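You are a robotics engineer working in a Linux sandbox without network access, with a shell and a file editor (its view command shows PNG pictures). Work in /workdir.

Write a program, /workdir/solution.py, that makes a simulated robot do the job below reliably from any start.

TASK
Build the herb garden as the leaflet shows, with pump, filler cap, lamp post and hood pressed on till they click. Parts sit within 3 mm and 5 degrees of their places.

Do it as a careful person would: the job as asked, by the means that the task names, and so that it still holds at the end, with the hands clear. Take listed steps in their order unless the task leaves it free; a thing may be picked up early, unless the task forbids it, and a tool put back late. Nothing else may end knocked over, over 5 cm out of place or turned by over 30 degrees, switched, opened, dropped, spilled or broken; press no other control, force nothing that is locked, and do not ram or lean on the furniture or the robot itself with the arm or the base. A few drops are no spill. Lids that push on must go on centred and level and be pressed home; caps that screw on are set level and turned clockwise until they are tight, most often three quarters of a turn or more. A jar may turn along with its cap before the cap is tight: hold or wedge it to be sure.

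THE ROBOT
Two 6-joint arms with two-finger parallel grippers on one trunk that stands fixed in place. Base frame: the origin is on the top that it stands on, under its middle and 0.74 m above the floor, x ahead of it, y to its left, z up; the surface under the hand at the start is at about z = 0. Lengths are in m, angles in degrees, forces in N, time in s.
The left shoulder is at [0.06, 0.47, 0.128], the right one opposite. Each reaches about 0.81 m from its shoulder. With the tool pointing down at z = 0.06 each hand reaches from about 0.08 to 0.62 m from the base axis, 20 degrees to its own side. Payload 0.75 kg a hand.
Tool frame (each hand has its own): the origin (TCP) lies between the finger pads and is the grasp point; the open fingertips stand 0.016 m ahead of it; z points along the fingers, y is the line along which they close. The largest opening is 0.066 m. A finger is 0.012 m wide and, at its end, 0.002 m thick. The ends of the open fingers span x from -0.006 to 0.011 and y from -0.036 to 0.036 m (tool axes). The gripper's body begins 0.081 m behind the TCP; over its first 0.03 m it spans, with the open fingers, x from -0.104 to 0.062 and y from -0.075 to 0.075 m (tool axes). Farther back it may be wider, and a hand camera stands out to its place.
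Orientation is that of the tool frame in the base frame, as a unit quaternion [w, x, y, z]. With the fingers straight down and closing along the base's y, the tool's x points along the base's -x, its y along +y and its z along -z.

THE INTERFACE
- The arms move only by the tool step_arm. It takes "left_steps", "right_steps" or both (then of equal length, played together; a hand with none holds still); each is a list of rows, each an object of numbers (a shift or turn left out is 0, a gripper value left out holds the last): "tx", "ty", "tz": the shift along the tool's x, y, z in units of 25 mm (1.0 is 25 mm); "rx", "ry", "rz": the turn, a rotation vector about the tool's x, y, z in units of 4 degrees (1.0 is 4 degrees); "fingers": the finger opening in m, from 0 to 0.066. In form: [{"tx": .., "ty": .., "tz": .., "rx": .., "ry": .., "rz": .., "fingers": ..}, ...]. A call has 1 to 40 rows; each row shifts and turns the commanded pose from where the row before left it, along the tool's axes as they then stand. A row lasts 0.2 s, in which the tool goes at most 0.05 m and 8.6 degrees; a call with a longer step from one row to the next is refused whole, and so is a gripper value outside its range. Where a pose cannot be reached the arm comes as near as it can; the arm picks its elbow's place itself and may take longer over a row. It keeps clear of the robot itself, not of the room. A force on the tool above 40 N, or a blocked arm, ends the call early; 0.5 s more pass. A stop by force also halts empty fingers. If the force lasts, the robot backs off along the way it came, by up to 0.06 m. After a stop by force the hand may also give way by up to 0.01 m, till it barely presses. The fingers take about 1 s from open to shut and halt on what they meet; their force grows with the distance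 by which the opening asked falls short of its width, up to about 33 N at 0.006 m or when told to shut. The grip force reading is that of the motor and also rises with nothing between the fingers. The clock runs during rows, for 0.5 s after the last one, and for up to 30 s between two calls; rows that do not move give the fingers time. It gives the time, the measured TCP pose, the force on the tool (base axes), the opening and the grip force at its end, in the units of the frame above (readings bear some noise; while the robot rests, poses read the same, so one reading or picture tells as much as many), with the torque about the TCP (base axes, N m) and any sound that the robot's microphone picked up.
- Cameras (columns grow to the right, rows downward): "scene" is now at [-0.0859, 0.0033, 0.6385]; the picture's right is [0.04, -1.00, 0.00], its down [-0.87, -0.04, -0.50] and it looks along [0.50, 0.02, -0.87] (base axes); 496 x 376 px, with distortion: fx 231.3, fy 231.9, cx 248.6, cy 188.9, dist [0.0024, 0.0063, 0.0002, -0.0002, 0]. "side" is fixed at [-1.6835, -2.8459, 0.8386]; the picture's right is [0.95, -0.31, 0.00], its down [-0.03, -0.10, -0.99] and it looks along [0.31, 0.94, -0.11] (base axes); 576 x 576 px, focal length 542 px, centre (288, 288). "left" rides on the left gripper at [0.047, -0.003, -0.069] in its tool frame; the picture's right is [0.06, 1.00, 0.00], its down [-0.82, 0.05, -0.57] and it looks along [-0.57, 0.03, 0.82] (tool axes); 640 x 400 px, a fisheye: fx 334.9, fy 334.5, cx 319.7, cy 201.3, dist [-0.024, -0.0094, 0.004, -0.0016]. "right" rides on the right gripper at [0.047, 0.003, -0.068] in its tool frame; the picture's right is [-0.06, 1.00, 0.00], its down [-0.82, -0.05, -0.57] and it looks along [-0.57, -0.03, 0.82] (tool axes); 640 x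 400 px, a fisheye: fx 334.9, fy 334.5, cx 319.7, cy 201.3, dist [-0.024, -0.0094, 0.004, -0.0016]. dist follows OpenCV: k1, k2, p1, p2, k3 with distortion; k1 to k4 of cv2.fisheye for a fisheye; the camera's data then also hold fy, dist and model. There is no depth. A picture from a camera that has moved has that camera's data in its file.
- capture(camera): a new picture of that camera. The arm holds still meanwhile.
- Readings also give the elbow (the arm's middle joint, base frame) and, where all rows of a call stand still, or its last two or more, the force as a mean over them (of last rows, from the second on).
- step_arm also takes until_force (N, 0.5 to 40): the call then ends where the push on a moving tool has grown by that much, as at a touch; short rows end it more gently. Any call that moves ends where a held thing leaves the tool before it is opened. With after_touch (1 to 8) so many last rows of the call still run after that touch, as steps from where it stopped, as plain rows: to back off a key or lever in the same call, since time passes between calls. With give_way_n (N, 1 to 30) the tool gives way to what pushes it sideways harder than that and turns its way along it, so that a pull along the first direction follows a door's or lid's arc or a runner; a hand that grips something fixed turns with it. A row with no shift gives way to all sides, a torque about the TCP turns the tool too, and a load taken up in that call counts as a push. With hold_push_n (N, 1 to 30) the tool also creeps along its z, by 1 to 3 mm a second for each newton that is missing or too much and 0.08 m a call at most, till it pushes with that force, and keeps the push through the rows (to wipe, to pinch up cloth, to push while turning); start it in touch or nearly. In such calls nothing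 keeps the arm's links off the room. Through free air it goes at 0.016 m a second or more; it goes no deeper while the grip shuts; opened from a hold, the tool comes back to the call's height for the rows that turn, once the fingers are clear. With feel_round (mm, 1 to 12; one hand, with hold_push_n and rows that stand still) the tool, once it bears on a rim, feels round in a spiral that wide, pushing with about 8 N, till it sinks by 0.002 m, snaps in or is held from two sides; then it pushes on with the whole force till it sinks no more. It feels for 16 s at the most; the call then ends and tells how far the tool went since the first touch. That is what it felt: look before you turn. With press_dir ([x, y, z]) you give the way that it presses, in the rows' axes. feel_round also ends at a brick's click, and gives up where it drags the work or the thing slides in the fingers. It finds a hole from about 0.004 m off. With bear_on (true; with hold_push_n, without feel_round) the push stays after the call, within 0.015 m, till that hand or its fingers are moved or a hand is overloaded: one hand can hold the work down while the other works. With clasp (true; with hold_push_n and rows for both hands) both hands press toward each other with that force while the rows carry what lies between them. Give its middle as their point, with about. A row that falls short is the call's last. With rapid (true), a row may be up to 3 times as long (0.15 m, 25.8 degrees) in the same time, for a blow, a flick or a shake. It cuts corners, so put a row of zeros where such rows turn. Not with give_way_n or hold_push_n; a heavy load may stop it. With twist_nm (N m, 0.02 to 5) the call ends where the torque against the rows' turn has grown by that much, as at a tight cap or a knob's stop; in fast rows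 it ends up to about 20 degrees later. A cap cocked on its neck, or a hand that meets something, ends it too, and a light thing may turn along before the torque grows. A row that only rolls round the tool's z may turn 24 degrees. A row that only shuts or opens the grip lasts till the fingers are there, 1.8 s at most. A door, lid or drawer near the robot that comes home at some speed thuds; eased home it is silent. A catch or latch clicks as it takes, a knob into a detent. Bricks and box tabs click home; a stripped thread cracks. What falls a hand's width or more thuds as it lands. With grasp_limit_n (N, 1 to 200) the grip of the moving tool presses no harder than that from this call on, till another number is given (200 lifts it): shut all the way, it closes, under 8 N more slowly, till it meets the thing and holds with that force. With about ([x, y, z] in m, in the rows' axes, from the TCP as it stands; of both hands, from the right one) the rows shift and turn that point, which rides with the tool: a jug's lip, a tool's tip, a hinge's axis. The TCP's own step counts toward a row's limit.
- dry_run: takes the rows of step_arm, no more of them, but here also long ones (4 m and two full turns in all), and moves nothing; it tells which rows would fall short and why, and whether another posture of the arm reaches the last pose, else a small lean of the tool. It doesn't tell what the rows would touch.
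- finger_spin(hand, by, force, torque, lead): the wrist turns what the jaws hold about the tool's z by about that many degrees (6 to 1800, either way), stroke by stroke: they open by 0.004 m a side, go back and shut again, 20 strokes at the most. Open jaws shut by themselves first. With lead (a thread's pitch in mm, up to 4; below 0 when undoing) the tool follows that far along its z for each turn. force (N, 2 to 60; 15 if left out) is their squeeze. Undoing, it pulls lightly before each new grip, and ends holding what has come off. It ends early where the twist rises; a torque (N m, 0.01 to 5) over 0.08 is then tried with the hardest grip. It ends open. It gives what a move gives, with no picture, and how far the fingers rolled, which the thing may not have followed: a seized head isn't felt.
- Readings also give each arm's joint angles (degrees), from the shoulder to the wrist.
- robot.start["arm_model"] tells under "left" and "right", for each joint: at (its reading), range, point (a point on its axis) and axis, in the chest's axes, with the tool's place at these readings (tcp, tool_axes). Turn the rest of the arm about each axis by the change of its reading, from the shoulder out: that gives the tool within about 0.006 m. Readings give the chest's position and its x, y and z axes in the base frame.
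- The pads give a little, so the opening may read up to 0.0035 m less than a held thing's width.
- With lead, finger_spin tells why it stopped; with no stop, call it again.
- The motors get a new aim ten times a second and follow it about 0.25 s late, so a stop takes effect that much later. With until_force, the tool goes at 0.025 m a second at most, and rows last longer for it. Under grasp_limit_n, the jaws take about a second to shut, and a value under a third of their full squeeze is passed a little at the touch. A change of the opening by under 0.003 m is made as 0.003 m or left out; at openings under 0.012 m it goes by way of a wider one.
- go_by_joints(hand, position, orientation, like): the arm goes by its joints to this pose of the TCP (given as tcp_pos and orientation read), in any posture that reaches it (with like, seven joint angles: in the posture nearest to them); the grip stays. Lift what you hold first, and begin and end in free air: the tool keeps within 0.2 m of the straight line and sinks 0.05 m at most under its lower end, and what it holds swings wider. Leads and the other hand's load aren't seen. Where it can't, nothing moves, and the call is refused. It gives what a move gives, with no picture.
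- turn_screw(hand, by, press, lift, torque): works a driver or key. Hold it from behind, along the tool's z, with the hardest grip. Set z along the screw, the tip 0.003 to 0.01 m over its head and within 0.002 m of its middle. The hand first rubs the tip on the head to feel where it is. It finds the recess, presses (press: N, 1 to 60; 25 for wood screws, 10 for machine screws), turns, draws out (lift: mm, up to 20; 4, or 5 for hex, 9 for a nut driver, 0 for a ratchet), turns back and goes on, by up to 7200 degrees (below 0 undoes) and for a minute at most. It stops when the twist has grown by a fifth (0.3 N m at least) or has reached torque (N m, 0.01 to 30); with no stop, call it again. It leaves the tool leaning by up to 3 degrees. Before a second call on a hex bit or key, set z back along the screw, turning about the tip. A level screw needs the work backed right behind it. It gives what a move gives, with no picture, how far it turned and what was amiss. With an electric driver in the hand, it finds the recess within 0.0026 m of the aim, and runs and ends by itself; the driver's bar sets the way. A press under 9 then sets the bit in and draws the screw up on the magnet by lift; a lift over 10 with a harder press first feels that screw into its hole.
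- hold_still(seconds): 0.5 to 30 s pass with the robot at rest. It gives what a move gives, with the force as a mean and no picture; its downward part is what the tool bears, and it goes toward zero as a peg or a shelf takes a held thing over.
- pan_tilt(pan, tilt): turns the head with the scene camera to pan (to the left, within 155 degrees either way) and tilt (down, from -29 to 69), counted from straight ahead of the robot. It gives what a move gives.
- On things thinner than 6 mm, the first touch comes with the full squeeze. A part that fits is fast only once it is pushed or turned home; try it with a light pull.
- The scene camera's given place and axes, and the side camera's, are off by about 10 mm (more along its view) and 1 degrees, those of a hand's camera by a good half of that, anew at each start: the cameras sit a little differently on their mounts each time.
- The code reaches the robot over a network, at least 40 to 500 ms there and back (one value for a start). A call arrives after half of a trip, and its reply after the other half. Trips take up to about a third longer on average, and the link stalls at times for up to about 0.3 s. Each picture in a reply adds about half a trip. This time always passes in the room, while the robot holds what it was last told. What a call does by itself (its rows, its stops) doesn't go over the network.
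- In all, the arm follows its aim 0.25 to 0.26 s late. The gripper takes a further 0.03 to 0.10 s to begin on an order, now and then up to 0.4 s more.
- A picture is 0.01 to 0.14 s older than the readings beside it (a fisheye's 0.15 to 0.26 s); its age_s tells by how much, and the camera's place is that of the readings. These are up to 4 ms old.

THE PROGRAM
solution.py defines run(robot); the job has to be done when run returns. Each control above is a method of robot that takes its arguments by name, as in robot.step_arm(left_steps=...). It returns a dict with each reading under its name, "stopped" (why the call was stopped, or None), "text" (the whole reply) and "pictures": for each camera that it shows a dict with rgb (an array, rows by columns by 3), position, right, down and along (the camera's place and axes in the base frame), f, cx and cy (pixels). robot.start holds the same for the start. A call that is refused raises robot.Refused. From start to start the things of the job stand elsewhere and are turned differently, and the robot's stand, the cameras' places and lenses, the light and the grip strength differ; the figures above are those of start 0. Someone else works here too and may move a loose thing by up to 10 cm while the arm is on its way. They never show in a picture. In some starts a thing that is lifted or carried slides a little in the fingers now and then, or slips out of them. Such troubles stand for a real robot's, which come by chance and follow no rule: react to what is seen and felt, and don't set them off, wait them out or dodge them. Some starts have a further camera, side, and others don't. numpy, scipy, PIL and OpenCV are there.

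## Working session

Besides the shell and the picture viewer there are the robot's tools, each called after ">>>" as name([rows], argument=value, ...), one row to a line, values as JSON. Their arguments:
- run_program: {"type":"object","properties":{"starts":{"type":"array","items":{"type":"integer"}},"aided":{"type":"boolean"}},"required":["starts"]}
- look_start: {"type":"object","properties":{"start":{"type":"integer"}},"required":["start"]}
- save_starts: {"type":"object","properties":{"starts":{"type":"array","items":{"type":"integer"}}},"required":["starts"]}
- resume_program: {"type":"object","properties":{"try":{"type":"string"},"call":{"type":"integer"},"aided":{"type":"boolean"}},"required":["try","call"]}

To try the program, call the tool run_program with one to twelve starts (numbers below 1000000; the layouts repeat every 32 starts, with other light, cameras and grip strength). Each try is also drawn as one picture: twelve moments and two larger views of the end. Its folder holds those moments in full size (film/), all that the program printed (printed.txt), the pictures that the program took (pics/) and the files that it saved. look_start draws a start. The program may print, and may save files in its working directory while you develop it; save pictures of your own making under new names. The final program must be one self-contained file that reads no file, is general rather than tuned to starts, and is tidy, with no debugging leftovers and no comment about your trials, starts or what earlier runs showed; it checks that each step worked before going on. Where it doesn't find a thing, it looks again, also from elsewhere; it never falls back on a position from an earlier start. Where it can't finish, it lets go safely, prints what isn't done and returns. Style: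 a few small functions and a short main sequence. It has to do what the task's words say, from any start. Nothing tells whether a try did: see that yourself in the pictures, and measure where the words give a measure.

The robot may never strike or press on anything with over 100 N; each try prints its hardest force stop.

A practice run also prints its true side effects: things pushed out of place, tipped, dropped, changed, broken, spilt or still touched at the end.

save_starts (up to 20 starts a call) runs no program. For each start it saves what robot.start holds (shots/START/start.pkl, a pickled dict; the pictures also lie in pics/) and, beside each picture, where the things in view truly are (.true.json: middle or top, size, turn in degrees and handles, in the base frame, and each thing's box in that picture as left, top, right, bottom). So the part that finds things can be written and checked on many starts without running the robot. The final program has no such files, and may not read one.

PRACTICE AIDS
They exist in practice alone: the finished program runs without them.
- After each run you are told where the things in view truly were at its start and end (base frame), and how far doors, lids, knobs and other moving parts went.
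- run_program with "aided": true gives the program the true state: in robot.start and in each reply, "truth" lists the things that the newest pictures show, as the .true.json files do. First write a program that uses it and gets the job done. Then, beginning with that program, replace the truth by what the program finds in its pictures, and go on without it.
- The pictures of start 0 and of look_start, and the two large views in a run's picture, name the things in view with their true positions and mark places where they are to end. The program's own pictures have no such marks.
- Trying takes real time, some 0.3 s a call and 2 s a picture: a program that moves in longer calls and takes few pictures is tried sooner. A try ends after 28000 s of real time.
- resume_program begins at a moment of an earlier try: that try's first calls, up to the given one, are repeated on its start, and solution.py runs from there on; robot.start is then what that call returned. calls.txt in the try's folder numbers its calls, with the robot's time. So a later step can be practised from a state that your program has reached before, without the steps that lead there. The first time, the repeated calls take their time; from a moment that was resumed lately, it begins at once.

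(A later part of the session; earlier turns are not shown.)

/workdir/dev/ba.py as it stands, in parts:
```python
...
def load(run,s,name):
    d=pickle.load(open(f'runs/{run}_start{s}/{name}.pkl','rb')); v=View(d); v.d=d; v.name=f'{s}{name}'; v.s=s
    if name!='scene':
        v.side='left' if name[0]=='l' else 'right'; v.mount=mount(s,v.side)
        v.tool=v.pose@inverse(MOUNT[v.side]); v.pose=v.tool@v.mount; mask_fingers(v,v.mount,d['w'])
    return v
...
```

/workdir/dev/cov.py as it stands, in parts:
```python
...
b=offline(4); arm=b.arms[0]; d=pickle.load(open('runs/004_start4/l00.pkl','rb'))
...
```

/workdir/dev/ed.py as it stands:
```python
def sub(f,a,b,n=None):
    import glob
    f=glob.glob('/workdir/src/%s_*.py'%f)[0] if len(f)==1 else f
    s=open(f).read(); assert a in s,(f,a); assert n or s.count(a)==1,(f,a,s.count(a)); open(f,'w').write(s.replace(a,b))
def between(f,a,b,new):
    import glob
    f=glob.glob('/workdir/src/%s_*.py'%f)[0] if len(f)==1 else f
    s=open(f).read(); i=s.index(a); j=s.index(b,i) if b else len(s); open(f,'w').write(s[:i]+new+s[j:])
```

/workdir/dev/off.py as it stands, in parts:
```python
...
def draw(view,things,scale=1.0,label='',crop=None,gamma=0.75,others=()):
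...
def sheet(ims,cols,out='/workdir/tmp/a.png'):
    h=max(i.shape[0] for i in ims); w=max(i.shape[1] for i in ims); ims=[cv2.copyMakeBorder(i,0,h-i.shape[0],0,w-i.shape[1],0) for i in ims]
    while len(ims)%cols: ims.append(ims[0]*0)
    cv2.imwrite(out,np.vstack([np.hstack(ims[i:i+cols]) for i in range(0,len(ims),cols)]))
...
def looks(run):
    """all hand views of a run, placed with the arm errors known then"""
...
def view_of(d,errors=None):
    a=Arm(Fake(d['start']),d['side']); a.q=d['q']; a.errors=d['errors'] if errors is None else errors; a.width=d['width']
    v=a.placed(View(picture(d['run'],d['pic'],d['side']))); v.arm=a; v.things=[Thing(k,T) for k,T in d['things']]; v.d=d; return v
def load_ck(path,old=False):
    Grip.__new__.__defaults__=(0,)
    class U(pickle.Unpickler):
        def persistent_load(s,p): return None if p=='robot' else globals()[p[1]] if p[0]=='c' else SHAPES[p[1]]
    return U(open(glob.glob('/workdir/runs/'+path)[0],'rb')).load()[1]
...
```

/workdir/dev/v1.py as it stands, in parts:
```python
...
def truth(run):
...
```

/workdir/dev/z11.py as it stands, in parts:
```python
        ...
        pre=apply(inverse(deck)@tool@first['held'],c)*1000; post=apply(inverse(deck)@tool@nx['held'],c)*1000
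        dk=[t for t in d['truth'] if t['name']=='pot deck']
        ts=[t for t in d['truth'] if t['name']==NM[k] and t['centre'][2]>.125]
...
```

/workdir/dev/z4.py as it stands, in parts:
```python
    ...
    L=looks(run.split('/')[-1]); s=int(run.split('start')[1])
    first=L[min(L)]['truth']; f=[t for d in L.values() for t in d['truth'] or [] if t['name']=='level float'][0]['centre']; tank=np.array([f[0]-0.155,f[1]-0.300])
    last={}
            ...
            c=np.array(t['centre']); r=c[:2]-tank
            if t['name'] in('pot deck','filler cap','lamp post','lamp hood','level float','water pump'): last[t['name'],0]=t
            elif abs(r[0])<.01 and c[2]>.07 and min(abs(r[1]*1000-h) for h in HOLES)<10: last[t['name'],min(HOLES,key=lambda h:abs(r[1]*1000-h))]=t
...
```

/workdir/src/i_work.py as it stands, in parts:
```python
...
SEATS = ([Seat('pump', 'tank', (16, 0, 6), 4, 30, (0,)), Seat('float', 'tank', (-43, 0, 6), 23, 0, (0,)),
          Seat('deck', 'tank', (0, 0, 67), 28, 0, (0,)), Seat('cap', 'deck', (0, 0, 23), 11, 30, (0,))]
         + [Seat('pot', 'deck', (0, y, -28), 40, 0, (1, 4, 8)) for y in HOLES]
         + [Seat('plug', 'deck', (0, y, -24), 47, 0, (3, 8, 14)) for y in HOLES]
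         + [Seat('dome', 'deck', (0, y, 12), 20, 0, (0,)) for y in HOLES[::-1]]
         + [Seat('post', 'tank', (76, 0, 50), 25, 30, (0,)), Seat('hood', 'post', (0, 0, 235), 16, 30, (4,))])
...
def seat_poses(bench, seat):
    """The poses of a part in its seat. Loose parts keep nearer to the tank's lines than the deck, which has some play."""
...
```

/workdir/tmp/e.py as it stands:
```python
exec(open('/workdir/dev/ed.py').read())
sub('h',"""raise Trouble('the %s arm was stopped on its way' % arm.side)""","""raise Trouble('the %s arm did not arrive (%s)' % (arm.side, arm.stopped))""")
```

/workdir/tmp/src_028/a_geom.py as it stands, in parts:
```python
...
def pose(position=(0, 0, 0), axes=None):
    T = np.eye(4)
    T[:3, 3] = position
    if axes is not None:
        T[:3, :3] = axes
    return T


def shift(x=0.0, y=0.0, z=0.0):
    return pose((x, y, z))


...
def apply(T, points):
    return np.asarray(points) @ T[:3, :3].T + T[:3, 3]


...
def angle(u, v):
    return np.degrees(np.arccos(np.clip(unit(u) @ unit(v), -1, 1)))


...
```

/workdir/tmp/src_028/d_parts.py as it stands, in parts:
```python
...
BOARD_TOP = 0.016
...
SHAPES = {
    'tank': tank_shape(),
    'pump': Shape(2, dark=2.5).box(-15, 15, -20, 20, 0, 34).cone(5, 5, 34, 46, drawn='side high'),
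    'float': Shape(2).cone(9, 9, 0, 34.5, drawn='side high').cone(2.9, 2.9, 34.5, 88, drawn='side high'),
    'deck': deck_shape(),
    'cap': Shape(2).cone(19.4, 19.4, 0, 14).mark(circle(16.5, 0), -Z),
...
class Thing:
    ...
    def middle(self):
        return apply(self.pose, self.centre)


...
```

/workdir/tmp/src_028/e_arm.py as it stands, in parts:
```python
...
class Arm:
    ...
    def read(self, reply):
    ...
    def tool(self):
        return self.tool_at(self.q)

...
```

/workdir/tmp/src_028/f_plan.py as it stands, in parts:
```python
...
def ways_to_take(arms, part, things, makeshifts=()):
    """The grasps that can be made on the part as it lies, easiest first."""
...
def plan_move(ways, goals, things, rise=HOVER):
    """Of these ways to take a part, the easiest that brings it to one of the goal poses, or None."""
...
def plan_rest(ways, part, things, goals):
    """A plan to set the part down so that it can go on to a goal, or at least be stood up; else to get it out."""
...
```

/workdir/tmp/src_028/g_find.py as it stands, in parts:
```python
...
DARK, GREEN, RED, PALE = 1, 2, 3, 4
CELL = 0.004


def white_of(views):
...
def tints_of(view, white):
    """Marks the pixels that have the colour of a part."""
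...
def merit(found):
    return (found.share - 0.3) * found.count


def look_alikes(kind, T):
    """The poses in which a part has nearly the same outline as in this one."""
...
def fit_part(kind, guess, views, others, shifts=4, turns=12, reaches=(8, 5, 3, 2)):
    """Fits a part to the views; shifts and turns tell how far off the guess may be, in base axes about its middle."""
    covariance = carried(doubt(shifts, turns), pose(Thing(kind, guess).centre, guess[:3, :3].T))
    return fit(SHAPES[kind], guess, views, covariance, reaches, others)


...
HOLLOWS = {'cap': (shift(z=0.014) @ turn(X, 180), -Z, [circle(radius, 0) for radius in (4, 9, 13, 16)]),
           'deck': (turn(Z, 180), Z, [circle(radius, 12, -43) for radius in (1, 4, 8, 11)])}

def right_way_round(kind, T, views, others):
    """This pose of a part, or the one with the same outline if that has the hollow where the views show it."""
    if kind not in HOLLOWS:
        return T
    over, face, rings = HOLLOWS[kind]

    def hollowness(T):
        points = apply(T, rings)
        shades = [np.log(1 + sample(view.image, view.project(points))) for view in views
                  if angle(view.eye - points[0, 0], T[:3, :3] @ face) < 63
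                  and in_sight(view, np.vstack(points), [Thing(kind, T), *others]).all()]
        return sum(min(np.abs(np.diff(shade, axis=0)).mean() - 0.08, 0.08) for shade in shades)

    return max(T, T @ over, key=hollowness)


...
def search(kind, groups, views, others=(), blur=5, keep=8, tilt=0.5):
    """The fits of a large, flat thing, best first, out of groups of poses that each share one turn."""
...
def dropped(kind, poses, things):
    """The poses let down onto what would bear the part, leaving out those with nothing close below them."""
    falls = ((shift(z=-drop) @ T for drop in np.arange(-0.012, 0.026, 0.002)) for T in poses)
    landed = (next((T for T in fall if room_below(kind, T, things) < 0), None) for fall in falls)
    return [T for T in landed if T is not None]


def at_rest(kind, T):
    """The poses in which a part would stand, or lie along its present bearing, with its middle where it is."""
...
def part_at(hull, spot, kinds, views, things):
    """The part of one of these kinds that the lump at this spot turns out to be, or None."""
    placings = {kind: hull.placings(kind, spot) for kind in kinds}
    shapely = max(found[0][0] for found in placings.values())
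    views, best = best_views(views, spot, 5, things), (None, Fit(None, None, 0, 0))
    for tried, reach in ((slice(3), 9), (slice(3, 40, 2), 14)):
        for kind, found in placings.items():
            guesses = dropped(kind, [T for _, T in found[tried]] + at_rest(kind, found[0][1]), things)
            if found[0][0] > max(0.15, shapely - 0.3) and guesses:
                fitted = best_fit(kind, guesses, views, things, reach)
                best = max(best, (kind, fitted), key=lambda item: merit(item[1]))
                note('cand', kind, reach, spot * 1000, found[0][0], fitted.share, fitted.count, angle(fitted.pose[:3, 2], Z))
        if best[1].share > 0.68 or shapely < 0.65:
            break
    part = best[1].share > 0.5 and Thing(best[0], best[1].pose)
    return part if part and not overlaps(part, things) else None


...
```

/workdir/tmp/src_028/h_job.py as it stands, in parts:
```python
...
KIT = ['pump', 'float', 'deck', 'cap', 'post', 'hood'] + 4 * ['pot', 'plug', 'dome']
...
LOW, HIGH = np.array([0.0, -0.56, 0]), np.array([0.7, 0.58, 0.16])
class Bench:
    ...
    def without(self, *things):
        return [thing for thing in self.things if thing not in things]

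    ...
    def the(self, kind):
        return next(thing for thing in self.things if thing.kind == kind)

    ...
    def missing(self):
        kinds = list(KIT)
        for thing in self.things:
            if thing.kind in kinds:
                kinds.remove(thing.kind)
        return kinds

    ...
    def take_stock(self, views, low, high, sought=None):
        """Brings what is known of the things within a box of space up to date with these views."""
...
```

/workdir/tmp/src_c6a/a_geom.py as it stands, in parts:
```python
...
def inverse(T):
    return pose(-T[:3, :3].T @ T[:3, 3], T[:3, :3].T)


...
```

View /workdir/tmp/a.png

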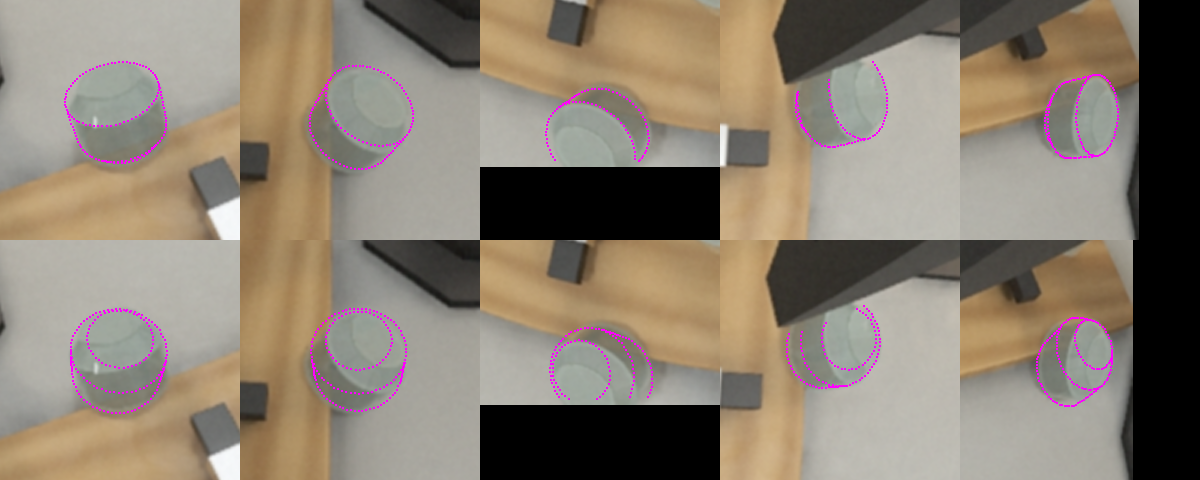

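```bash
cd /workdir; cat > dev/z14.py <<'EOF'
exec(open('/workdir/dev/off.py').read())
out=[]
for pat in sys.argv[2:]:
 for run in sorted(glob.glob('/workdir/runs/'+pat)):
    name=run.split('/')[-1]; L=looks(name); txt=open(run+'/log.txt').read()
    for m in re.finditer(r'^ *(\d+) +[\d.]+ (see|load) (dome|pot|plug) ([\d.]+) (\d+)',txt,re.M):
        n,how,kind=int(m[1]),m[2],m[3]
        if n not in L or 'pic' not in L[n]: continue
        if kind!='dome' and n%3: continue
        v=view_of(L[n]); tcp=v.arm.tool[:3,3]-(0.04*Z if how=='see' else 0)
        part=min((t for t in v.things if t.kind==kind),key=lambda t:np.linalg.norm(t.middle-tcp))
        others=[t for t in v.things if t is not part] if how=='see' else ()
        def f(T): return fit_part(kind,T,[v],others,3,6,(16,12,8,5,3,2))
        a=fit_part(kind,part.pose,[v],others,(3,3,1.5),(2,2,4),(12,8,5,3,2))
        a2=f(a.pose); b=f(look_alikes(kind,a.pose)[1]); c=f(look_alikes(kind,b.pose)[1])
        out.append(dict(run=name,n=n,how=how,kind=kind,tilt=angle(part.pose[:3,2],Z),z=part.middle[2],a=a[2:],a2=a2[2:],b=b[2:],c=c[2:],back=np.linalg.norm((c.pose-a.pose)[:3,3])))
pickle.dump(out,open(sys.argv[1],'wb'))
EOF
(OMP_NUM_THREADS=1 python dev/z14.py tmp/z14a.pkl '029_*' '024_*' &  OMP_NUM_THREADS=1 python dev/z14.py tmp/z14b.pkl '025_*' '027_*'; wait) ; cat > dev/z15.py <<'EOF'
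import pickle,numpy as np
R=pickle.load(open('/workdir/tmp/z14a.pkl','rb'))+pickle.load(open('/workdir/tmp/z14b.pkl','rb'))
me=lambda f:(f[0]-.3)*f[1]
np.set_printoptions(precision=2,suppress=True,linewidth=200)
bad=lambda r:r['run']=='029_start188' and r['n']>=570
for r in R:
    if bad(r): print({k:np.round(v,2) if not isinstance(v,str) else v for k,v in r.items()})
for kind in('dome','pot','plug'):
  for how in('see','load'):
    A=[r for r in R if r['kind']==kind and r['how']==how and not bad(r)]
    d=np.array([r['b'][0]-max(r['a'][0],r['a2'][0]) for r in A]); e=np.array([r['c'][0]-r['b'][0] for r in A])
    print(kind,how,len(A),'share a pct',np.percentile([r['a'][0] for r in A],[1,5,25,50]),'b pct',np.percentile([r['b'][0] for r in A],[25,50,75,95]))
    print('    false flip gain top',np.sort(d)[-8:],' true flip gain pct',np.percentile(e,[5,10,25,50]))
    for r in A:
        if r['b'][0]-max(r['a'][0],r['a2'][0])>0.05: print('       ',r['run'],r['n'],round(r['tilt']),round(r['z'],3),np.array([r['a'],r['a2'],r['b'],r['c']]).ravel())
EOF
python dev/z15.py
```

```text
{'run': '029_start188', 'n': np.int64(570), 'how': 'see', 'kind': 'dome', 'tilt': np.float64(161.11), 'z': np.float64(0.02), 'a': array([ 0.64, 98.  ]), 'a2': array([ 0.66, 97.  ]), 'b': array([  0.76, 121.  ]), 'c': array([ 0.72, 93.  ]), 'back': np.float64(0.0)}
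{'run': '029_start188', 'n': np.int64(579), 'how': 'load', 'kind': 'dome', 'tilt': np.float64(89.96), 'z': np.float64(0.06), 'a': array([  0.55, 112.  ]), 'a2': array([  0.53, 110.  ]), 'b': array([ 0.75, 84.  ]), 'c': array([  0.56, 110.  ]), 'back': np.float64(0.0)}
{'run': '029_start188', 'n': np.int64(585), 'how': 'see', 'kind': 'dome', 'tilt': np.float64(89.85), 'z': np.float64(0.03), 'a': array([  0.39, 114.  ]), 'a2': array([  0.6, 112. ]), 'b': array([  0.73, 114.  ]), 'c': array([  0.63, 118.  ]), 'back': np.float64(0.0)}
{'run': '029_start188', 'n': np.int64(587), 'how': 'see', 'kind': 'dome', 'tilt': np.float64(90.29), 'z': np.float64(0.03), 'a': array([  0.72, 123.  ]), 'a2': array([  0.74, 125.  ]), 'b': array([  0.84, 101.  ]), 'c': array([  0.74, 125.  ]), 'back': np.float64(0.0)}
{'run': '029_start188', 'n': np.int64(595), 'how': 'load', 'kind': 'dome', 'tilt': np.float64(0.34), 'z': np.float64(0.15), 'a': array([  0.59, 131.  ]), 'a2': array([  0.66, 132.  ]), 'b': array([ 0.8, 97. ]), 'c': array([  0.71, 132.  ]), 'back': np.float64(0.01)}
{'run': '029_start188', 'n': np.int64(599), 'how': 'load', 'kind': 'dome', 'tilt': np.float64(0.66), 'z': np.float64(0.14), 'a': array([  0.66, 131.  ]), 'a2': array([  0.69, 131.  ]), 'b': array([ 0.82, 96.  ]), 'c': array([  0.69, 131.  ]), 'back': np.float64(0.0)}
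{'run': '029_start188', 'n': np.int64(608), 'how': 'load', 'kind': 'dome', 'tilt': np.float64(1.19), 'z': np.float64(0.16), 'a': array([  0.2, 119. ]), 'a2': array([  0.22, 118.  ]), 'b': array([ 0.25, 85.  ]), 'c': array([  0.32, 120.  ]), 'back': np.float64(0.01)}
dome see 374 share a pct [0.75 0.83 0.88 0.91] b pct [0.84 0.9  0.95 1.  ]
    false flip gain top [0.1  0.1  0.1  0.11 0.11 0.12 0.12 0.12]  true flip gain pct [-0.09 -0.07 -0.04  0.  ]
        029_start188 552 0 0.035 [  0.93 160.     0.94 160.     1.    92.     0.95 160.  ]
        029_start190 479 0 0.035 [  0.93 163.     0.92 163.     0.98 115.     0.92 163.  ]
        029_start192 536 1 0.035 [  0.92 155.     0.94 145.     1.    92.     0.9  157.  ]
        029_start192 555 0 0.115 [  0.92 142.     0.92 142.     1.    92.     0.85 142.  ]
        029_start192 557 0 0.036 [  0.89 148.     0.89 144.     0.99  92.     0.9  160.  ]
        029_start195 465 1 0.036 [  0.87 163.     0.86 163.     0.94  94.     0.87 163.  ]
        029_start195 488 0 0.115 [  0.88 166.     0.89 166.     0.94 108.     0.84 166.  ]
        029_start195 490 1 0.036 [  0.77 163.     0.8  166.     0.9   94.     0.8  166.  ]
        029_start196 496 1 0.036 [  0.86 166.     0.85 166.     0.91  94.     0.85 166.  ]
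        029_start197 530 1 0.035 [  0.77 163.     0.78 166.     0.83  94.     0.78 166.  ]
        029_start197 554 1 0.036 [  0.83 166.     0.82 166.     0.95  94.     0.83 166.  ]
        029_start198 544 1 0.037 [  0.86 163.     0.86 163.     0.93  94.     0.88 163.  ]
        029_start199 535 0 0.115 [  0.84 166.     0.85 166.     0.92  97.     0.84 166.  ]
        024_start128 633 0 0.115 [  0.86 146.     0.88 142.     0.94  94.     0.87 151.  ]
        024_start128 635 0 0.036 [  0.83 163.     0.87 163.     0.92  92.     0.89 156.  ]
        024_start129 503 0 0.115 [  0.91 166.     0.91 166.     0.99  94.     0.94 142.  ]
        024_start129 526 0 0.115 [  0.94 142.     0.93 142.     1.    94.     0.93 142.  ]
        024_start130 548 1 0.036 [  0.83 166.     0.84 166.     0.93  94.     0.83 166.  ]
        024_start131 519 0 0.036 [  0.94 142.     0.94 142.     0.99  96.     0.93 142.  ]
        024_start132 525 0 0.115 [  0.89 166.     0.9  166.     0.98  98.     0.9  166.  ]
        024_start132 527 1 0.037 [  0.83 166.     0.83 166.     0.91  94.     0.84 166.  ]
        024_start134 505 0 0.036 [  0.87 163.     0.86 163.     0.92  92.     0.86 163.  ]
        024_start135 533 1 0.037 [  0.85 163.     0.86 163.     0.95  94.     0.88 163.  ]
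        024_start137 496 1 0.036 [  0.93 163.     0.93 163.     1.    92.     0.94 163.  ]
        025_start140 499 1 0.037 [  0.83 166.     0.82 166.     0.89 103.     0.83 166.  ]
        025_start141 488 0 0.036 [  0.92 166.     0.92 166.     0.97 118.     0.9  166.  ]
        025_start141 532 0 0.115 [  0.9  142.     0.91 142.     0.97  94.     0.92 142.  ]
        025_start142 481 1 0.036 [  0.92 160.     0.91 160.     1.    92.     0.91 160.  ]
        025_start144 473 0 0.036 [  0.89 163.     0.88 163.     0.96  96.     0.88 163.  ]
        025_start144 495 0 0.115 [  0.84 160.     0.86 163.     0.92  95.     0.84 160.  ]
        025_start146 561 0 0.115 [  0.87 160.     0.88 160.     1.    92.     0.88 160.  ]
        025_start146 563 0 0.036 [  0.9  160.     0.89 160.     1.    92.     0.89 160.  ]
        025_start147 464 0 0.036 [  0.92 142.     0.91 142.     0.99  94.     0.91 142.  ]
        025_start147 484 0 0.115 [  0.88 163.     0.9  166.     0.99  94.     0.9  166.  ]
        025_start147 510 0 0.114 [  0.84 166.     0.73 141.     0.9  118.     0.76 147.  ]
        025_start148 435 1 0.035 [  0.87 142.     0.89 163.     1.    92.     0.9  163.  ]
        025_start149 495 0 0.115 [  0.87 142.     0.91 142.     0.97  94.     0.9  142.  ]
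        025_start151 515 1 0.036 [  0.94 153.     0.95 150.     1.    92.     0.95 146.  ]
        027_start164 504 0 0.115 [  0.87 151.     0.87 149.     0.94 118.     0.9  166.  ]
        027_start165 506 0 0.035 [  0.93 163.     0.93 163.     0.98  92.     0.93 163.  ]
        027_start165 529 0 0.036 [  0.88 163.     0.91 163.     0.99  93.     0.9  163.  ]
        027_start166 467 0 0.115 [  0.85 160.     0.88 153.     1.    93.     0.87 142.  ]
        027_start166 469 1 0.036 [  0.89 160.     0.89 160.     1.    92.     0.89 160.  ]
        027_start167 593 0 0.115 [  0.86 160.     0.9  159.     0.96  94.     0.89 163.  ]
        027_start169 434 0 0.036 [  0.86 163.     0.87 166.     0.93 105.     0.87 166.  ]
        027_start169 473 0 0.115 [  0.87 142.     0.86 142.     0.93  94.     0.87 142.  ]
        027_start170 454 1 0.037 [  0.91 163.     0.9  163.     0.97  93.     0.89 163.  ]
        027_start170 479 0 0.036 [  0.93 163.     0.93 163.     1.    92.     0.91 163.  ]
        027_start170 503 0 0.115 [  0.93 145.     0.94 145.     1.    94.     0.96 142.  ]
        027_start172 476 0 0.036 [  0.91 160.     0.95 155.     1.    92.     0.91 160.  ]
        027_start172 495 1 0.036 [  0.87 163.     0.87 163.     0.92  92.     0.87 163.  ]
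        027_start172 512 0 0.115 [  0.92 142.     0.92 142.     0.99  94.     0.93 142.  ]
        027_start173 549 0 0.115 [  0.9  166.     0.9  166.     0.99  97.     0.89 166.  ]
        027_start174 472 0 0.035 [  0.9  166.     0.9  166.     0.96 118.     0.91 166.  ]
        027_start174 492 0 0.115 [  0.87 163.     0.87 166.     0.94 118.     0.87 166.  ]
        027_start174 494 0 0.036 [  0.84 163.     0.83 166.     0.91  94.     0.81 163.  ]
        027_start177 511 1 0.036 [  0.92 157.     0.92 157.     1.    92.     0.92 157.  ]
dome load 388 share a pct [0.67 0.77 0.83 0.86] b pct [0.75 0.82 0.86 0.93]
    false flip gain top [0.07 0.07 0.07 0.08 0.08 0.08 0.09 0.1 ]  true flip gain pct [-0.07 -0.04 -0.    0.04]
        029_start189 459 0 0.151 [ 0.91 96.    0.92 96.    1.   54.    0.92 96.  ]
        029_start189 462 0 0.139 [ 0.9  96.    0.9  96.    0.96 54.    0.9  96.  ]
        024_start130 508 0 0.149 [  0.91 136.     0.93 134.     0.98  91.     0.93 134.  ]
        024_start130 512 0 0.139 [  0.86 137.     0.86 137.     0.95  91.     0.88 136.  ]
        024_start134 468 0 0.153 [  0.91 128.     0.92 128.     1.    83.     0.93 128.  ]
        024_start134 471 0 0.14 [  0.9  124.     0.91 126.     1.    80.     0.93 128.  ]
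        024_start135 543 0 0.154 [  0.83 141.     0.85 144.     0.91  99.     0.85 142.  ]
        024_start136 682 0 0.138 [  0.79 114.     0.79 114.     0.84  88.     0.8  114.  ]
        024_start137 485 0 0.139 [  0.9  143.     0.89 143.     0.96  96.     0.88 142.  ]
        024_start137 507 0 0.154 [  0.86 147.     0.86 148.     0.94  98.     0.86 148.  ]
        025_start144 504 0 0.156 [  0.77 137.     0.79 138.     0.85  93.     0.84 139.  ]
        025_start146 525 0 0.151 [  0.82 134.     0.81 133.     0.88  97.     0.82 133.  ]
        025_start150 453 0 0.155 [  0.79 133.     0.81 134.     0.9   92.     0.87 138.  ]
        025_start151 459 0 0.136 [  0.79 121.     0.77 121.     0.85  89.     0.73 122.  ]
        025_start151 502 0 0.155 [  0.9  145.     0.89 145.     0.97  97.     0.9  142.  ]
        027_start164 492 0 0.158 [  0.87 135.     0.88 135.     0.94  95.     0.87 135.  ]
        027_start173 565 0 0.139 [  0.88 147.     0.87 148.     0.94  97.     0.86 147.  ]
pot see 146 share a pct [0.54 0.66 0.8  0.86] b pct [0.54 0.64 0.85 0.93]
    false flip gain top [0.12 0.12 0.12 0.13 0.15 0.17 0.2  0.21]  true flip gain pct [-0.16 -0.13 -0.    0.18]
        029_start189 243 0 0.081 [ 0.88 76.    0.89 75.    0.95 60.    0.87 76.  ]
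        029_start192 336 0 0.081 [ 0.76 55.    0.75 57.    0.84 45.    0.74 57.  ]
        029_start195 246 0 0.081 [ 0.79 82.    0.8  76.    0.89 61.    0.8  76.  ]
        029_start195 309 0 0.081 [ 0.74 92.    0.72 92.    0.85 62.    0.61 92.  ]
        029_start196 237 0 0.081 [ 0.8  76.    0.82 76.    0.88 60.    0.79 76.  ]
        029_start197 294 0 0.081 [ 0.84 76.    0.72 71.    0.92 60.    0.77 74.  ]
        029_start198 249 0 0.081 [ 0.81 78.    0.8  76.    0.88 60.    0.81 81.  ]
        029_start198 300 0 0.08 [ 0.84 90.    0.79 71.    0.97 62.    0.84 69.  ]
        029_start199 231 0 0.081 [ 0.8  76.    0.79 76.    0.92 60.    0.77 78.  ]
        029_start199 267 0 0.08 [ 0.72 92.    0.77 78.    0.92 61.    0.72 90.  ]
        029_start199 297 0 0.081 [ 0.71 79.    0.79 71.    1.   61.    0.8  69.  ]
        024_start131 309 0 0.081 [ 0.82 76.    0.82 76.    0.9  62.    0.79 81.  ]
        024_start133 339 0 0.081 [ 0.76 70.    0.77 70.    0.87 52.    0.73 71.  ]
        025_start141 285 0 0.081 [ 0.86 88.    0.84 74.    0.93 61.    0.79 71.  ]
        025_start146 321 0 0.081 [ 0.79 76.    0.79 81.    0.9  60.    0.78 76.  ]
        025_start147 267 0 0.081 [ 0.72 80.    0.73 81.    0.83 60.    0.65 82.  ]
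        025_start148 261 0 0.081 [ 0.86 88.    0.85 88.    0.97 61.    0.9  68.  ]
        025_start149 258 0 0.081 [ 0.8  76.    0.84 76.    0.93 60.    0.8  76.  ]
        025_start151 324 0 0.081 [ 0.7  76.    0.7  76.    0.87 53.    0.67 76.  ]
        027_start164 270 0 0.08 [ 0.78 90.    0.79 81.    0.89 62.    0.82 94.  ]
        027_start168 324 0 0.08 [ 0.88 90.    0.85 71.    1.   61.    0.75 72.  ]
        027_start173 321 0 0.081 [ 0.84 76.    0.86 76.    0.92 60.    0.86 76.  ]
        027_start173 342 0 0.08 [ 0.86 92.    0.83 78.    0.98 62.    0.88 94.  ]
        027_start174 321 0 0.08 [ 0.58 76.    0.63 73.    0.83 63.    0.66 92.  ]
pot load 154 share a pct [0.6  0.71 0.79 0.87] b pct [0.42 0.47 0.54 0.71]
    false flip gain top [-0.18 -0.17 -0.17 -0.14 -0.14 -0.13 -0.05  0.  ]  true flip gain pct [0.16 0.19 0.26 0.34]
plug see 140 share a pct [0.54 0.62 0.77 0.87] b pct [0.4  0.49 0.63 0.79]
    false flip gain top [-0.07 -0.07 -0.07 -0.04 -0.04 -0.02 -0.01  0.  ]  true flip gain pct [-0.12 -0.01  0.11  0.22]
plug load 139 share a pct [0.4  0.62 0.7  0.75] b pct [0.38 0.45 0.56 0.87]
    false flip gain top [-0.03 -0.02 -0.01  0.    0.    0.    0.05  0.13]  true flip gain pct [-0.17 -0.02  0.12  0.28]
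        029_start197 405 0 0.156 [ 0.7  89.    0.7  90.    0.75 65.    0.61 87.  ]
        027_start166 342 0 0.154 [ 0.65 93.    0.66 91.    0.79 57.    0.67 91.  ]
```

```bash
cd /workdir; cat > dev/z15.py <<'EOF'
import pickle,numpy as np
R=pickle.load(open('/workdir/tmp/z14a.pkl','rb'))+pickle.load(open('/workdir/tmp/z14b.pkl','rb'))
me=lambda f:(f[0]-.3)*f[1]
bad=lambda r:r['run']=='029_start188' and r['n']>=570
for ds,k in((0.05,1.1),(0.04,1.0),(0.03,1.1),(0.05,0.95)):
  rule=lambda cur,fl: fl[0]>cur[0]+ds and me(fl)>k*me(cur)
  print(ds,k,'188:',[(r['n'],rule(r['a2'],r['b']),rule(r['b'],r['c'])) for r in R if bad(r)])
  for kind in('dome','plug','pot'):
    A=[r for r in R if r['kind']==kind and r['how']=='see' and not bad(r)]
    F=[(r['run'],r['n'],round(r['tilt']),round(r['z'],3),np.round([r['a'],r['a2'],r['b']],2).ravel().tolist()) for r in A if rule(r['a2'],r['b'])]
    loose=[r for r in A if r['z']<.07]
    print('  ',kind,len(A),'false',len(F),'true(loose)',sum(rule(r['b'],r['c']) for r in loose),len(loose),F[:4] if kind!='pot' else '')
print(sorted(round(r['tilt']) for r in R if r['kind']=='dome' and r['tilt']>10))
EOF
python dev/z15.py; python dev/z4.py '02[57]_*' | grep -A1 -E '^(net|seed)' | head -6; cat runs/02[4579]_*/log.txt | awk '$3=="cand" && $(NF-2)>0.5 {print $(NF-1), $4, $(NF-2)}' | sort -n | head -40 | tr '\n' ';'
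```

```text
0.05 1.1 188: [(570, True, False), (579, True, False), (585, True, False), (587, False, False), (595, False, False), (599, False, False), (608, False, True)]
   dome 374 false 1 true(loose) 59 187 [('025_start147', 510, 0, np.float64(0.114), [0.84, 166.0, 0.73, 141.0, 0.9, 118.0])]
   plug 140 false 0 true(loose) 60 81 []
   pot 146 false 6 true(loose) 66 84 
0.04 1.0 188: [(570, True, False), (579, True, False), (585, True, False), (587, True, False), (595, True, False), (599, False, False), (608, False, True)]
   dome 374 false 1 true(loose) 65 187 [('025_start147', 510, 0, np.float64(0.114), [0.84, 166.0, 0.73, 141.0, 0.9, 118.0])]
   plug 140 false 0 true(loose) 63 81 []
   pot 146 false 9 true(loose) 70 84 
0.03 1.1 188: [(570, True, False), (579, True, False), (585, True, False), (587, False, False), (595, False, False), (599, False, False), (608, False, True)]
   dome 374 false 1 true(loose) 71 187 [('025_start147', 510, 0, np.float64(0.114), [0.84, 166.0, 0.73, 141.0, 0.9, 118.0])]
   plug 140 false 0 true(loose) 62 81 []
   pot 146 false 6 true(loose) 66 84 
0.05 0.95 188: [(570, True, False), (579, True, False), (585, True, False), (587, True, False), (595, True, False), (599, True, False), (608, False, True)]
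   dome 374 false 2 true(loose) 60 187 [('024_start132', 501, 0, np.float64(0.115), [0.8, 138.0, 0.78, 138.0, 0.83, 118.0]), ('025_start147', 510, 0, np.float64(0.114), [0.84, 166.0, 0.73, 141.0, 0.9, 118.0])]
   plug 140 false 0 true(loose) 63 81 []
   pot 146 false 13 true(loose) 72 84 
[26, 26, 90, 90, 90, 125, 126, 161]
net pot 92 median [0. 0.] sd [0.67 0.68] max from tank 2.24 max from deck 2.24 tilt max 0.0 z 81.0 81.0
   sorted tank [1.41 1.41 1.41 1.41 1.41 1.41 1.41 2.24] deck [1.41 1.41 1.41 2.   2.   2.   2.24 2.24] tilts [0. 0. 0. 0. 0. 0.]
seed plug 92 median [0. 0.] sd [0.85 0.83] max from tank 2.24 max from deck 2.83 tilt max 0.0 z 88.0 88.0
   sorted tank [2.   2.   2.   2.   2.24 2.24 2.24 2.24] deck [2.24 2.24 2.24 2.24 2.24 2.24 2.24 2.83] tilts [0. 0. 0. 0. 0. 0.]
seedling dome 92 median [0. 0.] sd [0.74 0.7 ] max from tank 2.24 max from deck 2.24 tilt max 0.0 z 115.0 115.0
   sorted tank [1.41 1.41 1.41 1.41 1.41 2.   2.24 2.24] deck [2.24 2.24 2.24 2.24 2.24 2.24 2.24 2.24] tilts [0. 0. 0. 0. 0. 0.]
18 dome 0.67;32 dome 0.81;273 plug 0.55;299 plug 0.75;316 plug 0.67;318 plug 0.95;327 pot 0.75;327 pot 0.8;329 plug 0.52;334 plug 0.75;344 plug 0.81;348 pot 0.82;351 plug 0.78;356 plug 0.8;357 plug 0.89;363 plug 0.74;370 plug 0.75;375 pot 0.73;376 plug 0.73;378 plug 0.54;380 plug 0.79;380 plug 0.8;386 plug 0.51;389 plug 0.74;396 plug 0.67;397 plug 0.82;399 plug 0.66;400 pot 0.78;402 plug 0.68;409 plug 0.67;409 plug 0.68;409 plug 0.84;409 plug 0.85;409 pot 0.75;410 plug 0.55;410 plug 0.7;410 pot 0.84;411 plug 0.67;413 plug 0.76;414 plug 0.8;
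```

```bash
cd /workdir; python - <<'EOF'
exec(open('dev/ed.py').read())
sub('g','''def right_way_round(kind, T, views, others):
    """This pose of a part, or the one with the same outline if that has the hollow where the views show it."""
    if kind not in HOLLOWS:
        return T
''','''def right_way_up(kind, T, views, others):
    """This pose of a tapered part, or the one turned end for end if that clearly fits better."""
    wide, flipped = (16, 12, 8, 5, 3, 2), look_alikes(kind, T)[1]
    now = max((fit_part(kind, T, views, others, 3, 6, reaches) for reaches in ((3, 2), wide)), key=merit)
    over = fit_part(kind, flipped, views, others, 3, 6, wide)
    return over.pose if over.share > max(0.55, now.share + 0.05) and merit(over) > 1.1 * merit(now) else T


def right_way_round(kind, T, views, others):
    """This pose of a part, or the one with the same outline if that has the hollow where the views show it."""
    if kind not in HOLLOWS:
        return right_way_up(kind, T, views, others) if kind in ('plug', 'dome') else T
''')
sub('g','''            guesses = dropped(kind, [T for _, T in found[tried]] + at_rest(kind, found[0][1]), things)
''','''            floating = [T for _, T in found[tried]]
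            guesses = dropped(kind, floating + at_rest(kind, found[0][1]), things) + floating * int(spot[2] > PERCH)
''')
sub('g',"CELL = 0.004\n","CELL = 0.004\nPERCH = 0.11  # Above this height a part may rest on the pots or the domes.\n")
sub('g',"part = best[1].share > 0.5 and Thing(","part = best[1].share > 0.5 and best[1].count > 100 and Thing(")
EOF
cat > dev/z16.py <<'EOF'
exec(open('/workdir/dev/off.py').read())
def note(*a): print('   ',*[round(float(x),2) if isinstance(x,(float,np.floating)) else x for x in a])
L=looks('029_start188'); b=load_ck('029_start188/ck_s-1.pkl')
err={a.side:a.errors for a in b.arms}; white={a.side:a.white for a in b.arms}
def V(ns,e=None):
    out=[]
    for n in ns:
        v=view_of(L[n],e and e[L[n]['side']]); v.tints=tints_of(v,white[L[n]['side']]); out.append(v)
    return out
views=V([n for n in L if n<=69],err)
b.things=[t for t in b.things if t.kind!='dome']
t0=time.process_time(); b.take_stock(views,LOW,HIGH-0.05*Z); print('cpu',time.process_time()-t0)
for p in b.loose('dome'): print(p.middle*1000,angle(p.pose[:3,2],Z))
print('--- perched')
b=load_ck('029_start188/ck_s14.pkl'); views=V([n for n in L if 610<=n<=623]); print(len(views))
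for t,u in zip([t for t in b.things if t.kind in SHAPES],views[0].things): t.pose=u.pose
part=b.loose('dome')[0]; spot=np.r_[part.middle[:2],.1]
b.take_stock(views,spot-.14,spot+.14,part)
for p in b.loose('dome'):
    print(p.middle*1000,angle(p.pose[:3,2],Z))
    ways=ways_to_take(b.arms,p,b.without(p)); print('ways',len(ways),[round(w.cost,1) for w in ways[:5]])
    goals=seat_poses(b,SEATS[15]); print('direct',plan_move(ways,goals,b.without(p),.04) is not None,'rest',plan_rest(ways,p,b.without(p),goals) is not None)
sheet([draw(v,b.loose('dome'),1.5,'',300) for v in views],3)
EOF
python dev/z16.py
```

```text
    garden tank 0.9 2013 [-0.08  0.39 -0.22  0.01 -0.01  0.02]
    stock deck [426.13   2.41  32.61] 5 0.89 1248 [-0.52  0.39  0.08]
    stock hood [ 468.43 -379.25   29.03] 5 0.81 1939 [-0.22  0.41 -0.07]
    stock float [395.19 302.77  60.2 ] 5 0.82 617 [-0.1   0.4  -0.19]
    stock cap [534.26 343.44   8.02] 5 0.79 788 [-0.01  0.46 -0.41]
    stock pot [192.38 288.38  40.8 ] 5 0.74 492 [-0.03  0.56 -0.12]
    stock pot [301.6  215.24  41.01] 5 0.81 431 [-0.03  0.45 -0.16]
    stock pot [382.89 212.87  41.91] 5 0.82 591 [-0.09  0.39 -0.19]
    stock pot [205.33 521.52  24.27] 5 0.73 611 [-0.1   0.39 -0.26]
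    stock pump [303.86 454.99  18.58] 5 0.8 684 [-0.1   0.4  -0.21]
    stock plug [319.63 319.47  44.77] 5 0.92 464 [-0.16  0.4  -0.38]
    stock plug [437.81 274.18  45.4 ] 5 0.92 564 [-0.1   0.41 -0.2 ]
    stock plug [309.28 370.38  45.46] 5 0.85 581 [-0.09  0.39 -0.18]
    stock plug [437.47 466.48  13.48] 5 0.85 466 [-0.1   0.39 -0.18]
    stock post [ 333.58 -273.59   29.71] 5 0.79 1200 [-0.15  0.33 -0.22]
    cand dome 9 [ 272. -364.   40.] 0.83 0.94 604 0.12
    cand dome 9 [ 456. -208.   40.] 0.84 0.89 576 0.94
    cand dome 9 [ 156. -304.   32.] 0.8 0.8 746 26.89
    cand dome 9 [ 288. -208.   40.] 0.77 0.91 575 0.33
cpu 10.168859128000001
[ 270.89 -364.63   34.9 ] 0.12174541202815738
[ 456.38 -207.03   35.21] 0.9425406532112914
[ 156.38 -304.84   28.93] 26.894163352193836
[ 286.33 -205.43   35.49] 0.3295045252114929
--- perched
6
    garden deck 0.83 469 [-0.89 -0.8   0.94  0.02 -0.06  0.02]
    stock dome [ 240.46 -110.32  167.58] 5 0.21 763 [-0.04  0.67 -0.89]
    cand dome 9 [ 244.46 -106.32  140.  ] 0.77 0.75 706 125.88
[ 244.01 -113.04  143.59] 125.88056054330264
ways 25 [np.float64(0.4), np.float64(0.4), np.float64(0.5), np.float64(0.5), np.float64(0.5)]
direct True rest True
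```

View /workdir/tmp/a.png

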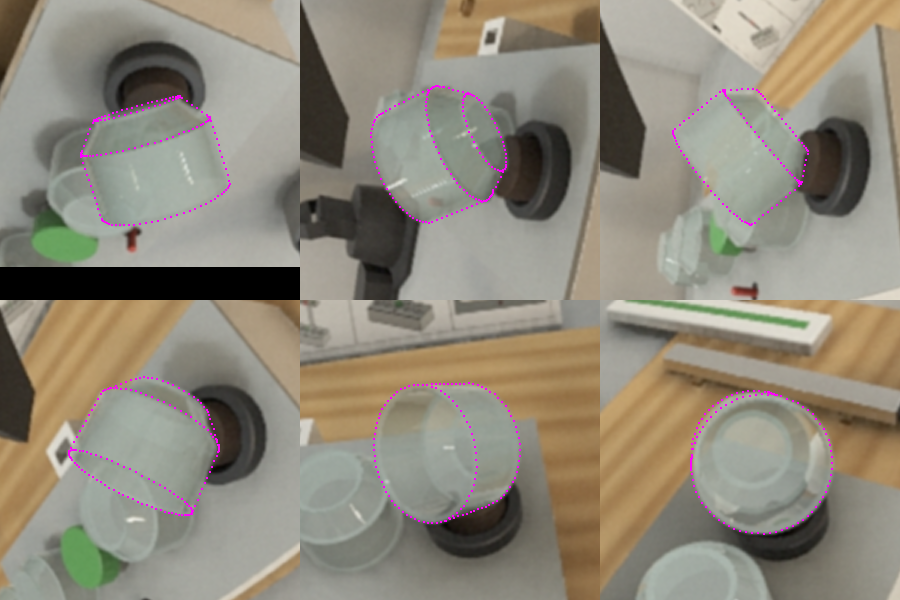

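```bash
cd /workdir; cat > dev/z17.py <<'EOF'
exec(open('/workdir/dev/off.py').read())
KINDS={'level float':'float','pot deck':'deck','net pot':'pot','seed plug':'plug','seedling dome':'dome','water pump':'pump','filler cap':'cap'}
for pat in sys.argv[1:]:
 for run in sorted(glob.glob('/workdir/runs/'+pat)):
    name=run.split('/')[-1]; L=looks(name); s=int(run.split('start')[1])
    try: b=load_ck(name+'/ck_s-1.pkl')
    except Exception as e: print(name,'no checkpoint',e); continue
    last=int(re.search(r'(\d+) +[\d.]+ CHECKPOINT s-1',open(run+'/log.txt').read())[1])
    err={a.side:a.errors for a in b.arms}; white={a.side:a.white for a in b.arms}; views=[]; truth=[]
    for n,d in L.items():
        if n<=last:
            v=view_of(d,err[d['side']]); v.tints=tints_of(v,white[d['side']]); views.append(v)
            for t in d['truth'] or []:
                if t['name'] in KINDS and not any(u['name']==t['name'] and np.linalg.norm(np.subtract(u['centre'],t['centre']))<.004 for u in truth): truth.append(t)
    old=list(b.things); b.things=[t for t in b.things if t.kind not in KIT and t.kind!='stand']
    b.take_stock(views,LOW,HIGH-0.05*Z)
    W=shift(.2557,-.0008+(.05 if s%32 in(7,10) else 0),BOARD_TOP)@inverse(b.the('tank').pose)
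    def audit(things):
        out=[]
        for t in truth:
            k=KINDS[t['name']]; c=[(np.linalg.norm(apply(W,p.middle)-t['centre'])*1000,angle(p.pose[:3,2],Z)) for p in things if p.kind==k]
            d,tilt=min(c) if c else (999,0)
            if d>5 or abs(tilt-t['tilt'])>6: out.append((k,t['centre'],t['tilt'],round(d),round(tilt)))
        return out
    print(name,'missing',b.missing(),'| new',audit(b.things),'| old',audit(old),flush=True)
EOF
(OMP_NUM_THREADS=1 python dev/z17.py '029_*' '024_*' > tmp/z17a.txt 2>&1 &  OMP_NUM_THREADS=1 python dev/z17.py '025_*' '027_*' > tmp/z17b.txt 2>&1; wait); cat tmp/z17a.txt tmp/z17b.txt
```

```text
Still running in the background as job /tmp/bash_jobs.1000/55720eedd874 (pid 13921).
```

```bash
cat /tmp/bash_jobs.1000/55720eedd874/stdout
```

```text
029_start188 missing [] | new [] | old [('dome', [0.169, -0.307, 0.03], 27, 8, 161)]
029_start189 missing [] | new [] | old []
029_start190 missing [] | new [] | old []
029_start191 missing [] | new [] | old []
029_start192 missing [] | new [] | old []
029_start193 missing [] | new [] | old []
029_start194 missing [] | new [] | old []
029_start195 missing [] | new [] | old []
029_start196 missing [] | new [] | old []
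029_start197 missing [] | new [] | old []
029_start198 missing [] | new [] | old []
029_start199 missing [] | new [] | old []
024_start128 missing [] | new [] | old []
024_start129 missing [] | new [('cap', [0.252, 0.438, 0.018], 40, 1, 140)] | old [('cap', [0.252, 0.438, 0.018], 40, 1, 140)]
024_start130 missing [] | new [] | old []
024_start131 missing [] | new [] | old []
024_start132 missing [] | new [] | old []
024_start133 missing [] | new [] | old []
024_start134 missing [] | new [] | old []
024_start135 missing [] | new [] | old []
024_start136 missing [] | new [] | old [('plug', [0.156, 0.349, 0.013], 86, 2, 94)]
024_start137 missing [] | new [] | old []
024_start138 missing [] | new [] | old []
024_start139 missing [] | new [] | old []
025_start140 missing [] | new [] | old []
025_start141 missing [] | new [] | old []
025_start142 missing [] | new [] | old []
025_start143 missing [] | new [] | old []
025_start144 missing [] | new [] | old []
025_start145 missing [] | new [] | old []
025_start146 missing [] | new [] | old []
025_start147 missing [] | new [] | old []
025_start148 missing [] | new [] | old []
025_start149 missing [] | new [] | old []
025_start150 missing [] | new [] | old []
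025_start151 missing [] | new [] | old []
027_start164 missing [] | new [] | old []
027_start165 missing [] | new [] | old []
027_start166 missing [] | new [] | old []
027_start167 missing [] | new [('plug', [0.191, 0.524, 0.013], 86, 16, 90)] | old [('plug', [0.191, 0.524, 0.013], 86, 82, 88)]
027_start168 missing [] | new [] | old []
027_start169 missing [] | new [] | old []
027_start170 missing [] | new [] | old []
027_start171 missing [] | new [] | old []
027_start172 missing [] | new [] | old []
027_start173 missing [] | new [] | old [('deck', [0.44, -0.001, 0.033], 0, 999, 0)]
027_start174 missing [] | new [] | old []
027_start177 missing [] | new [] | old []
```

```bash
cd /workdir; awk '/===== (rest )?cap/{f=1} /===== (rest )?pot/{f=0} f' runs/024_start129/log.txt | grep -vE 'lower|route|above' | cut -c1-190; echo; awk '/===== (rest )?plug/{f=1} /===== (rest )?dome/{f=0} f' runs/024_start136/log.txt | grep -E '=====|TROUBLE' | cut -c1-190; echo; cat runs/029_*/log.txt | grep TROUBLE | cut -c13- | sort | uniq -c | sort -rn
```

```text
 173  357.8 ===== rest cap from [273.46 458.    16.93] tilt 139.51 left 12.21 tilt 90.0 [456.66 482.86  19.24] leans 16.86 46.92
 177  372.9 see cap 0.64 161 [-0.18  0.57  1.31]
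 177  372.9 TROUBLE the cap is not where it was
 190  395.0 garden deck 0.0 0 [ 0. -0.  0. -0.  0. -0.]
 190  395.0 stock cap [273.28 458.57  18.24] 5 0.78 649 [0.51 0.45 0.2 ]
 190  395.0 stock pot [234.01 354.82  40.05] 4 0.77 490 [-0.17 -0.29  1.36]
 190  395.0 stock pot [216.99 439.84  40.74] 5 0.71 664 [0.73 1.74 0.91]
 190  395.0 stock plug [380.18 423.48  44.38] 2 0.89 179 [1.32 0.76 0.35]
 190  395.0 look_for cap 6 []
 190  395.0 ===== cap 0 drop 0.0 from [273.79 459.01  18.44] tilt 39.39 left 3.11 leans 28.41 11.92
 193  405.5 see cap 0.97 72 [-0.67 -1.71 -1.09]
 198  413.7 gripped 37.5 39.0 [ 0.13 -0.42 -1.04]
 201  421.7 load cap 0.93 82 [ 0.91  0.07 -1.08  0.25 -0.93  0.24]
 201  421.7 base deck 0.98 163 [ 0.06 -0.08 -0.24 -0.02 -0.03 -0.08]
 204  425.0 load cap 0.88 84 [-1.67 -0.11  0.46 -0.53  5.49 -0.26]
 204  425.0 base deck 0.9 152 [ 0.06 -0.16 -0.01 -0.04 -0.02 -0.11]
 212  436.9 press 6.0 [-0.69  0.16  0.71] [-0.2  0.9  6.2] None 0
 213  438.1    >> step_arm {} heard: snap
 213  438.1 press 12.0 [-1.06  0.77 -0.8 ] [-1.2  0.4 12.1] None 1
 217  442.8 see cap 0.88 107 [-0.29  0.13  1.1 ]
 228  464.2 garden deck 0.88 1154 [-0.01  0.05 -0.07  0.1  -0.06  0.2 ]
 228  464.2 stock cap [277.25  19.67 114.28] 5 0.85 583 [ 0.09 -0.45 -1.73]
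 228  464.2 look_for cap 5 []
 228  464.2 off seat cap 0.35 -0.55 0.97 True
 228  464.2 CHECKPOINT s3

 322  639.5 ===== plug -118 drop 0.01 from [403.51 344.81  44.17] tilt 1.43 left 1.73 leans 22.65 24.03
 344  680.4 ===== plug -56 drop 0.01 from [163.81 235.16   9.7 ] tilt 89.08 left 4.42 leans 44.11 45.0
 349  713.1 TROUBLE the plug is not where it was
 362  738.5 ===== plug -56 drop 0.01 from [165.17 235.53  12.48] tilt 86.28 left 3.15 leans 41.28 45.0
 458  951.4 ===== plug -56 drop 0.01 from [171.16 354.87  12.55] tilt 87.05 left 9.12 leans 29.96 62.94
 482 1017.3 TROUBLE the plug has shifted in the fingers
 493 1040.2 ===== plug -56 drop 0.0 from [465.36 395.33  45.67] tilt 2.9 left 4.64 leans 9.11 11.98
 544 1133.5 ===== plug 56 drop 0.01 from [373.55 470.54  12.17] tilt 86.45 left 4.81 leans 13.17 75.11
 625 1308.1 ===== rest plug from [289.68 -28.38 121.46] tilt 122.01 left 7.48 tilt 0.0 [450.  395.   16.5] leans 62.18 63.0
 647 1359.0 ===== plug 118 drop 0.01 from [447.94 392.2   47.21] tilt 2.71 left 1.36 leans 2.71 0.05

      8 TROUBLE the dome cannot be reached
      3 TROUBLE the pot is not to be seen where it was
      1 TROUBLE the plug is not to be seen where it was
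      1 TROUBLE the left arm did not arrive (stopped in row 9 (left hand): t
      1 TROUBLE the left arm did not arrive (stopped in row 8 (left hand): t
      1 TROUBLE the fingers met something at the deck
      1 TROUBLE the dome has shifted in the fingers
      1 TROUBLE the deck is not to be seen where it was
```

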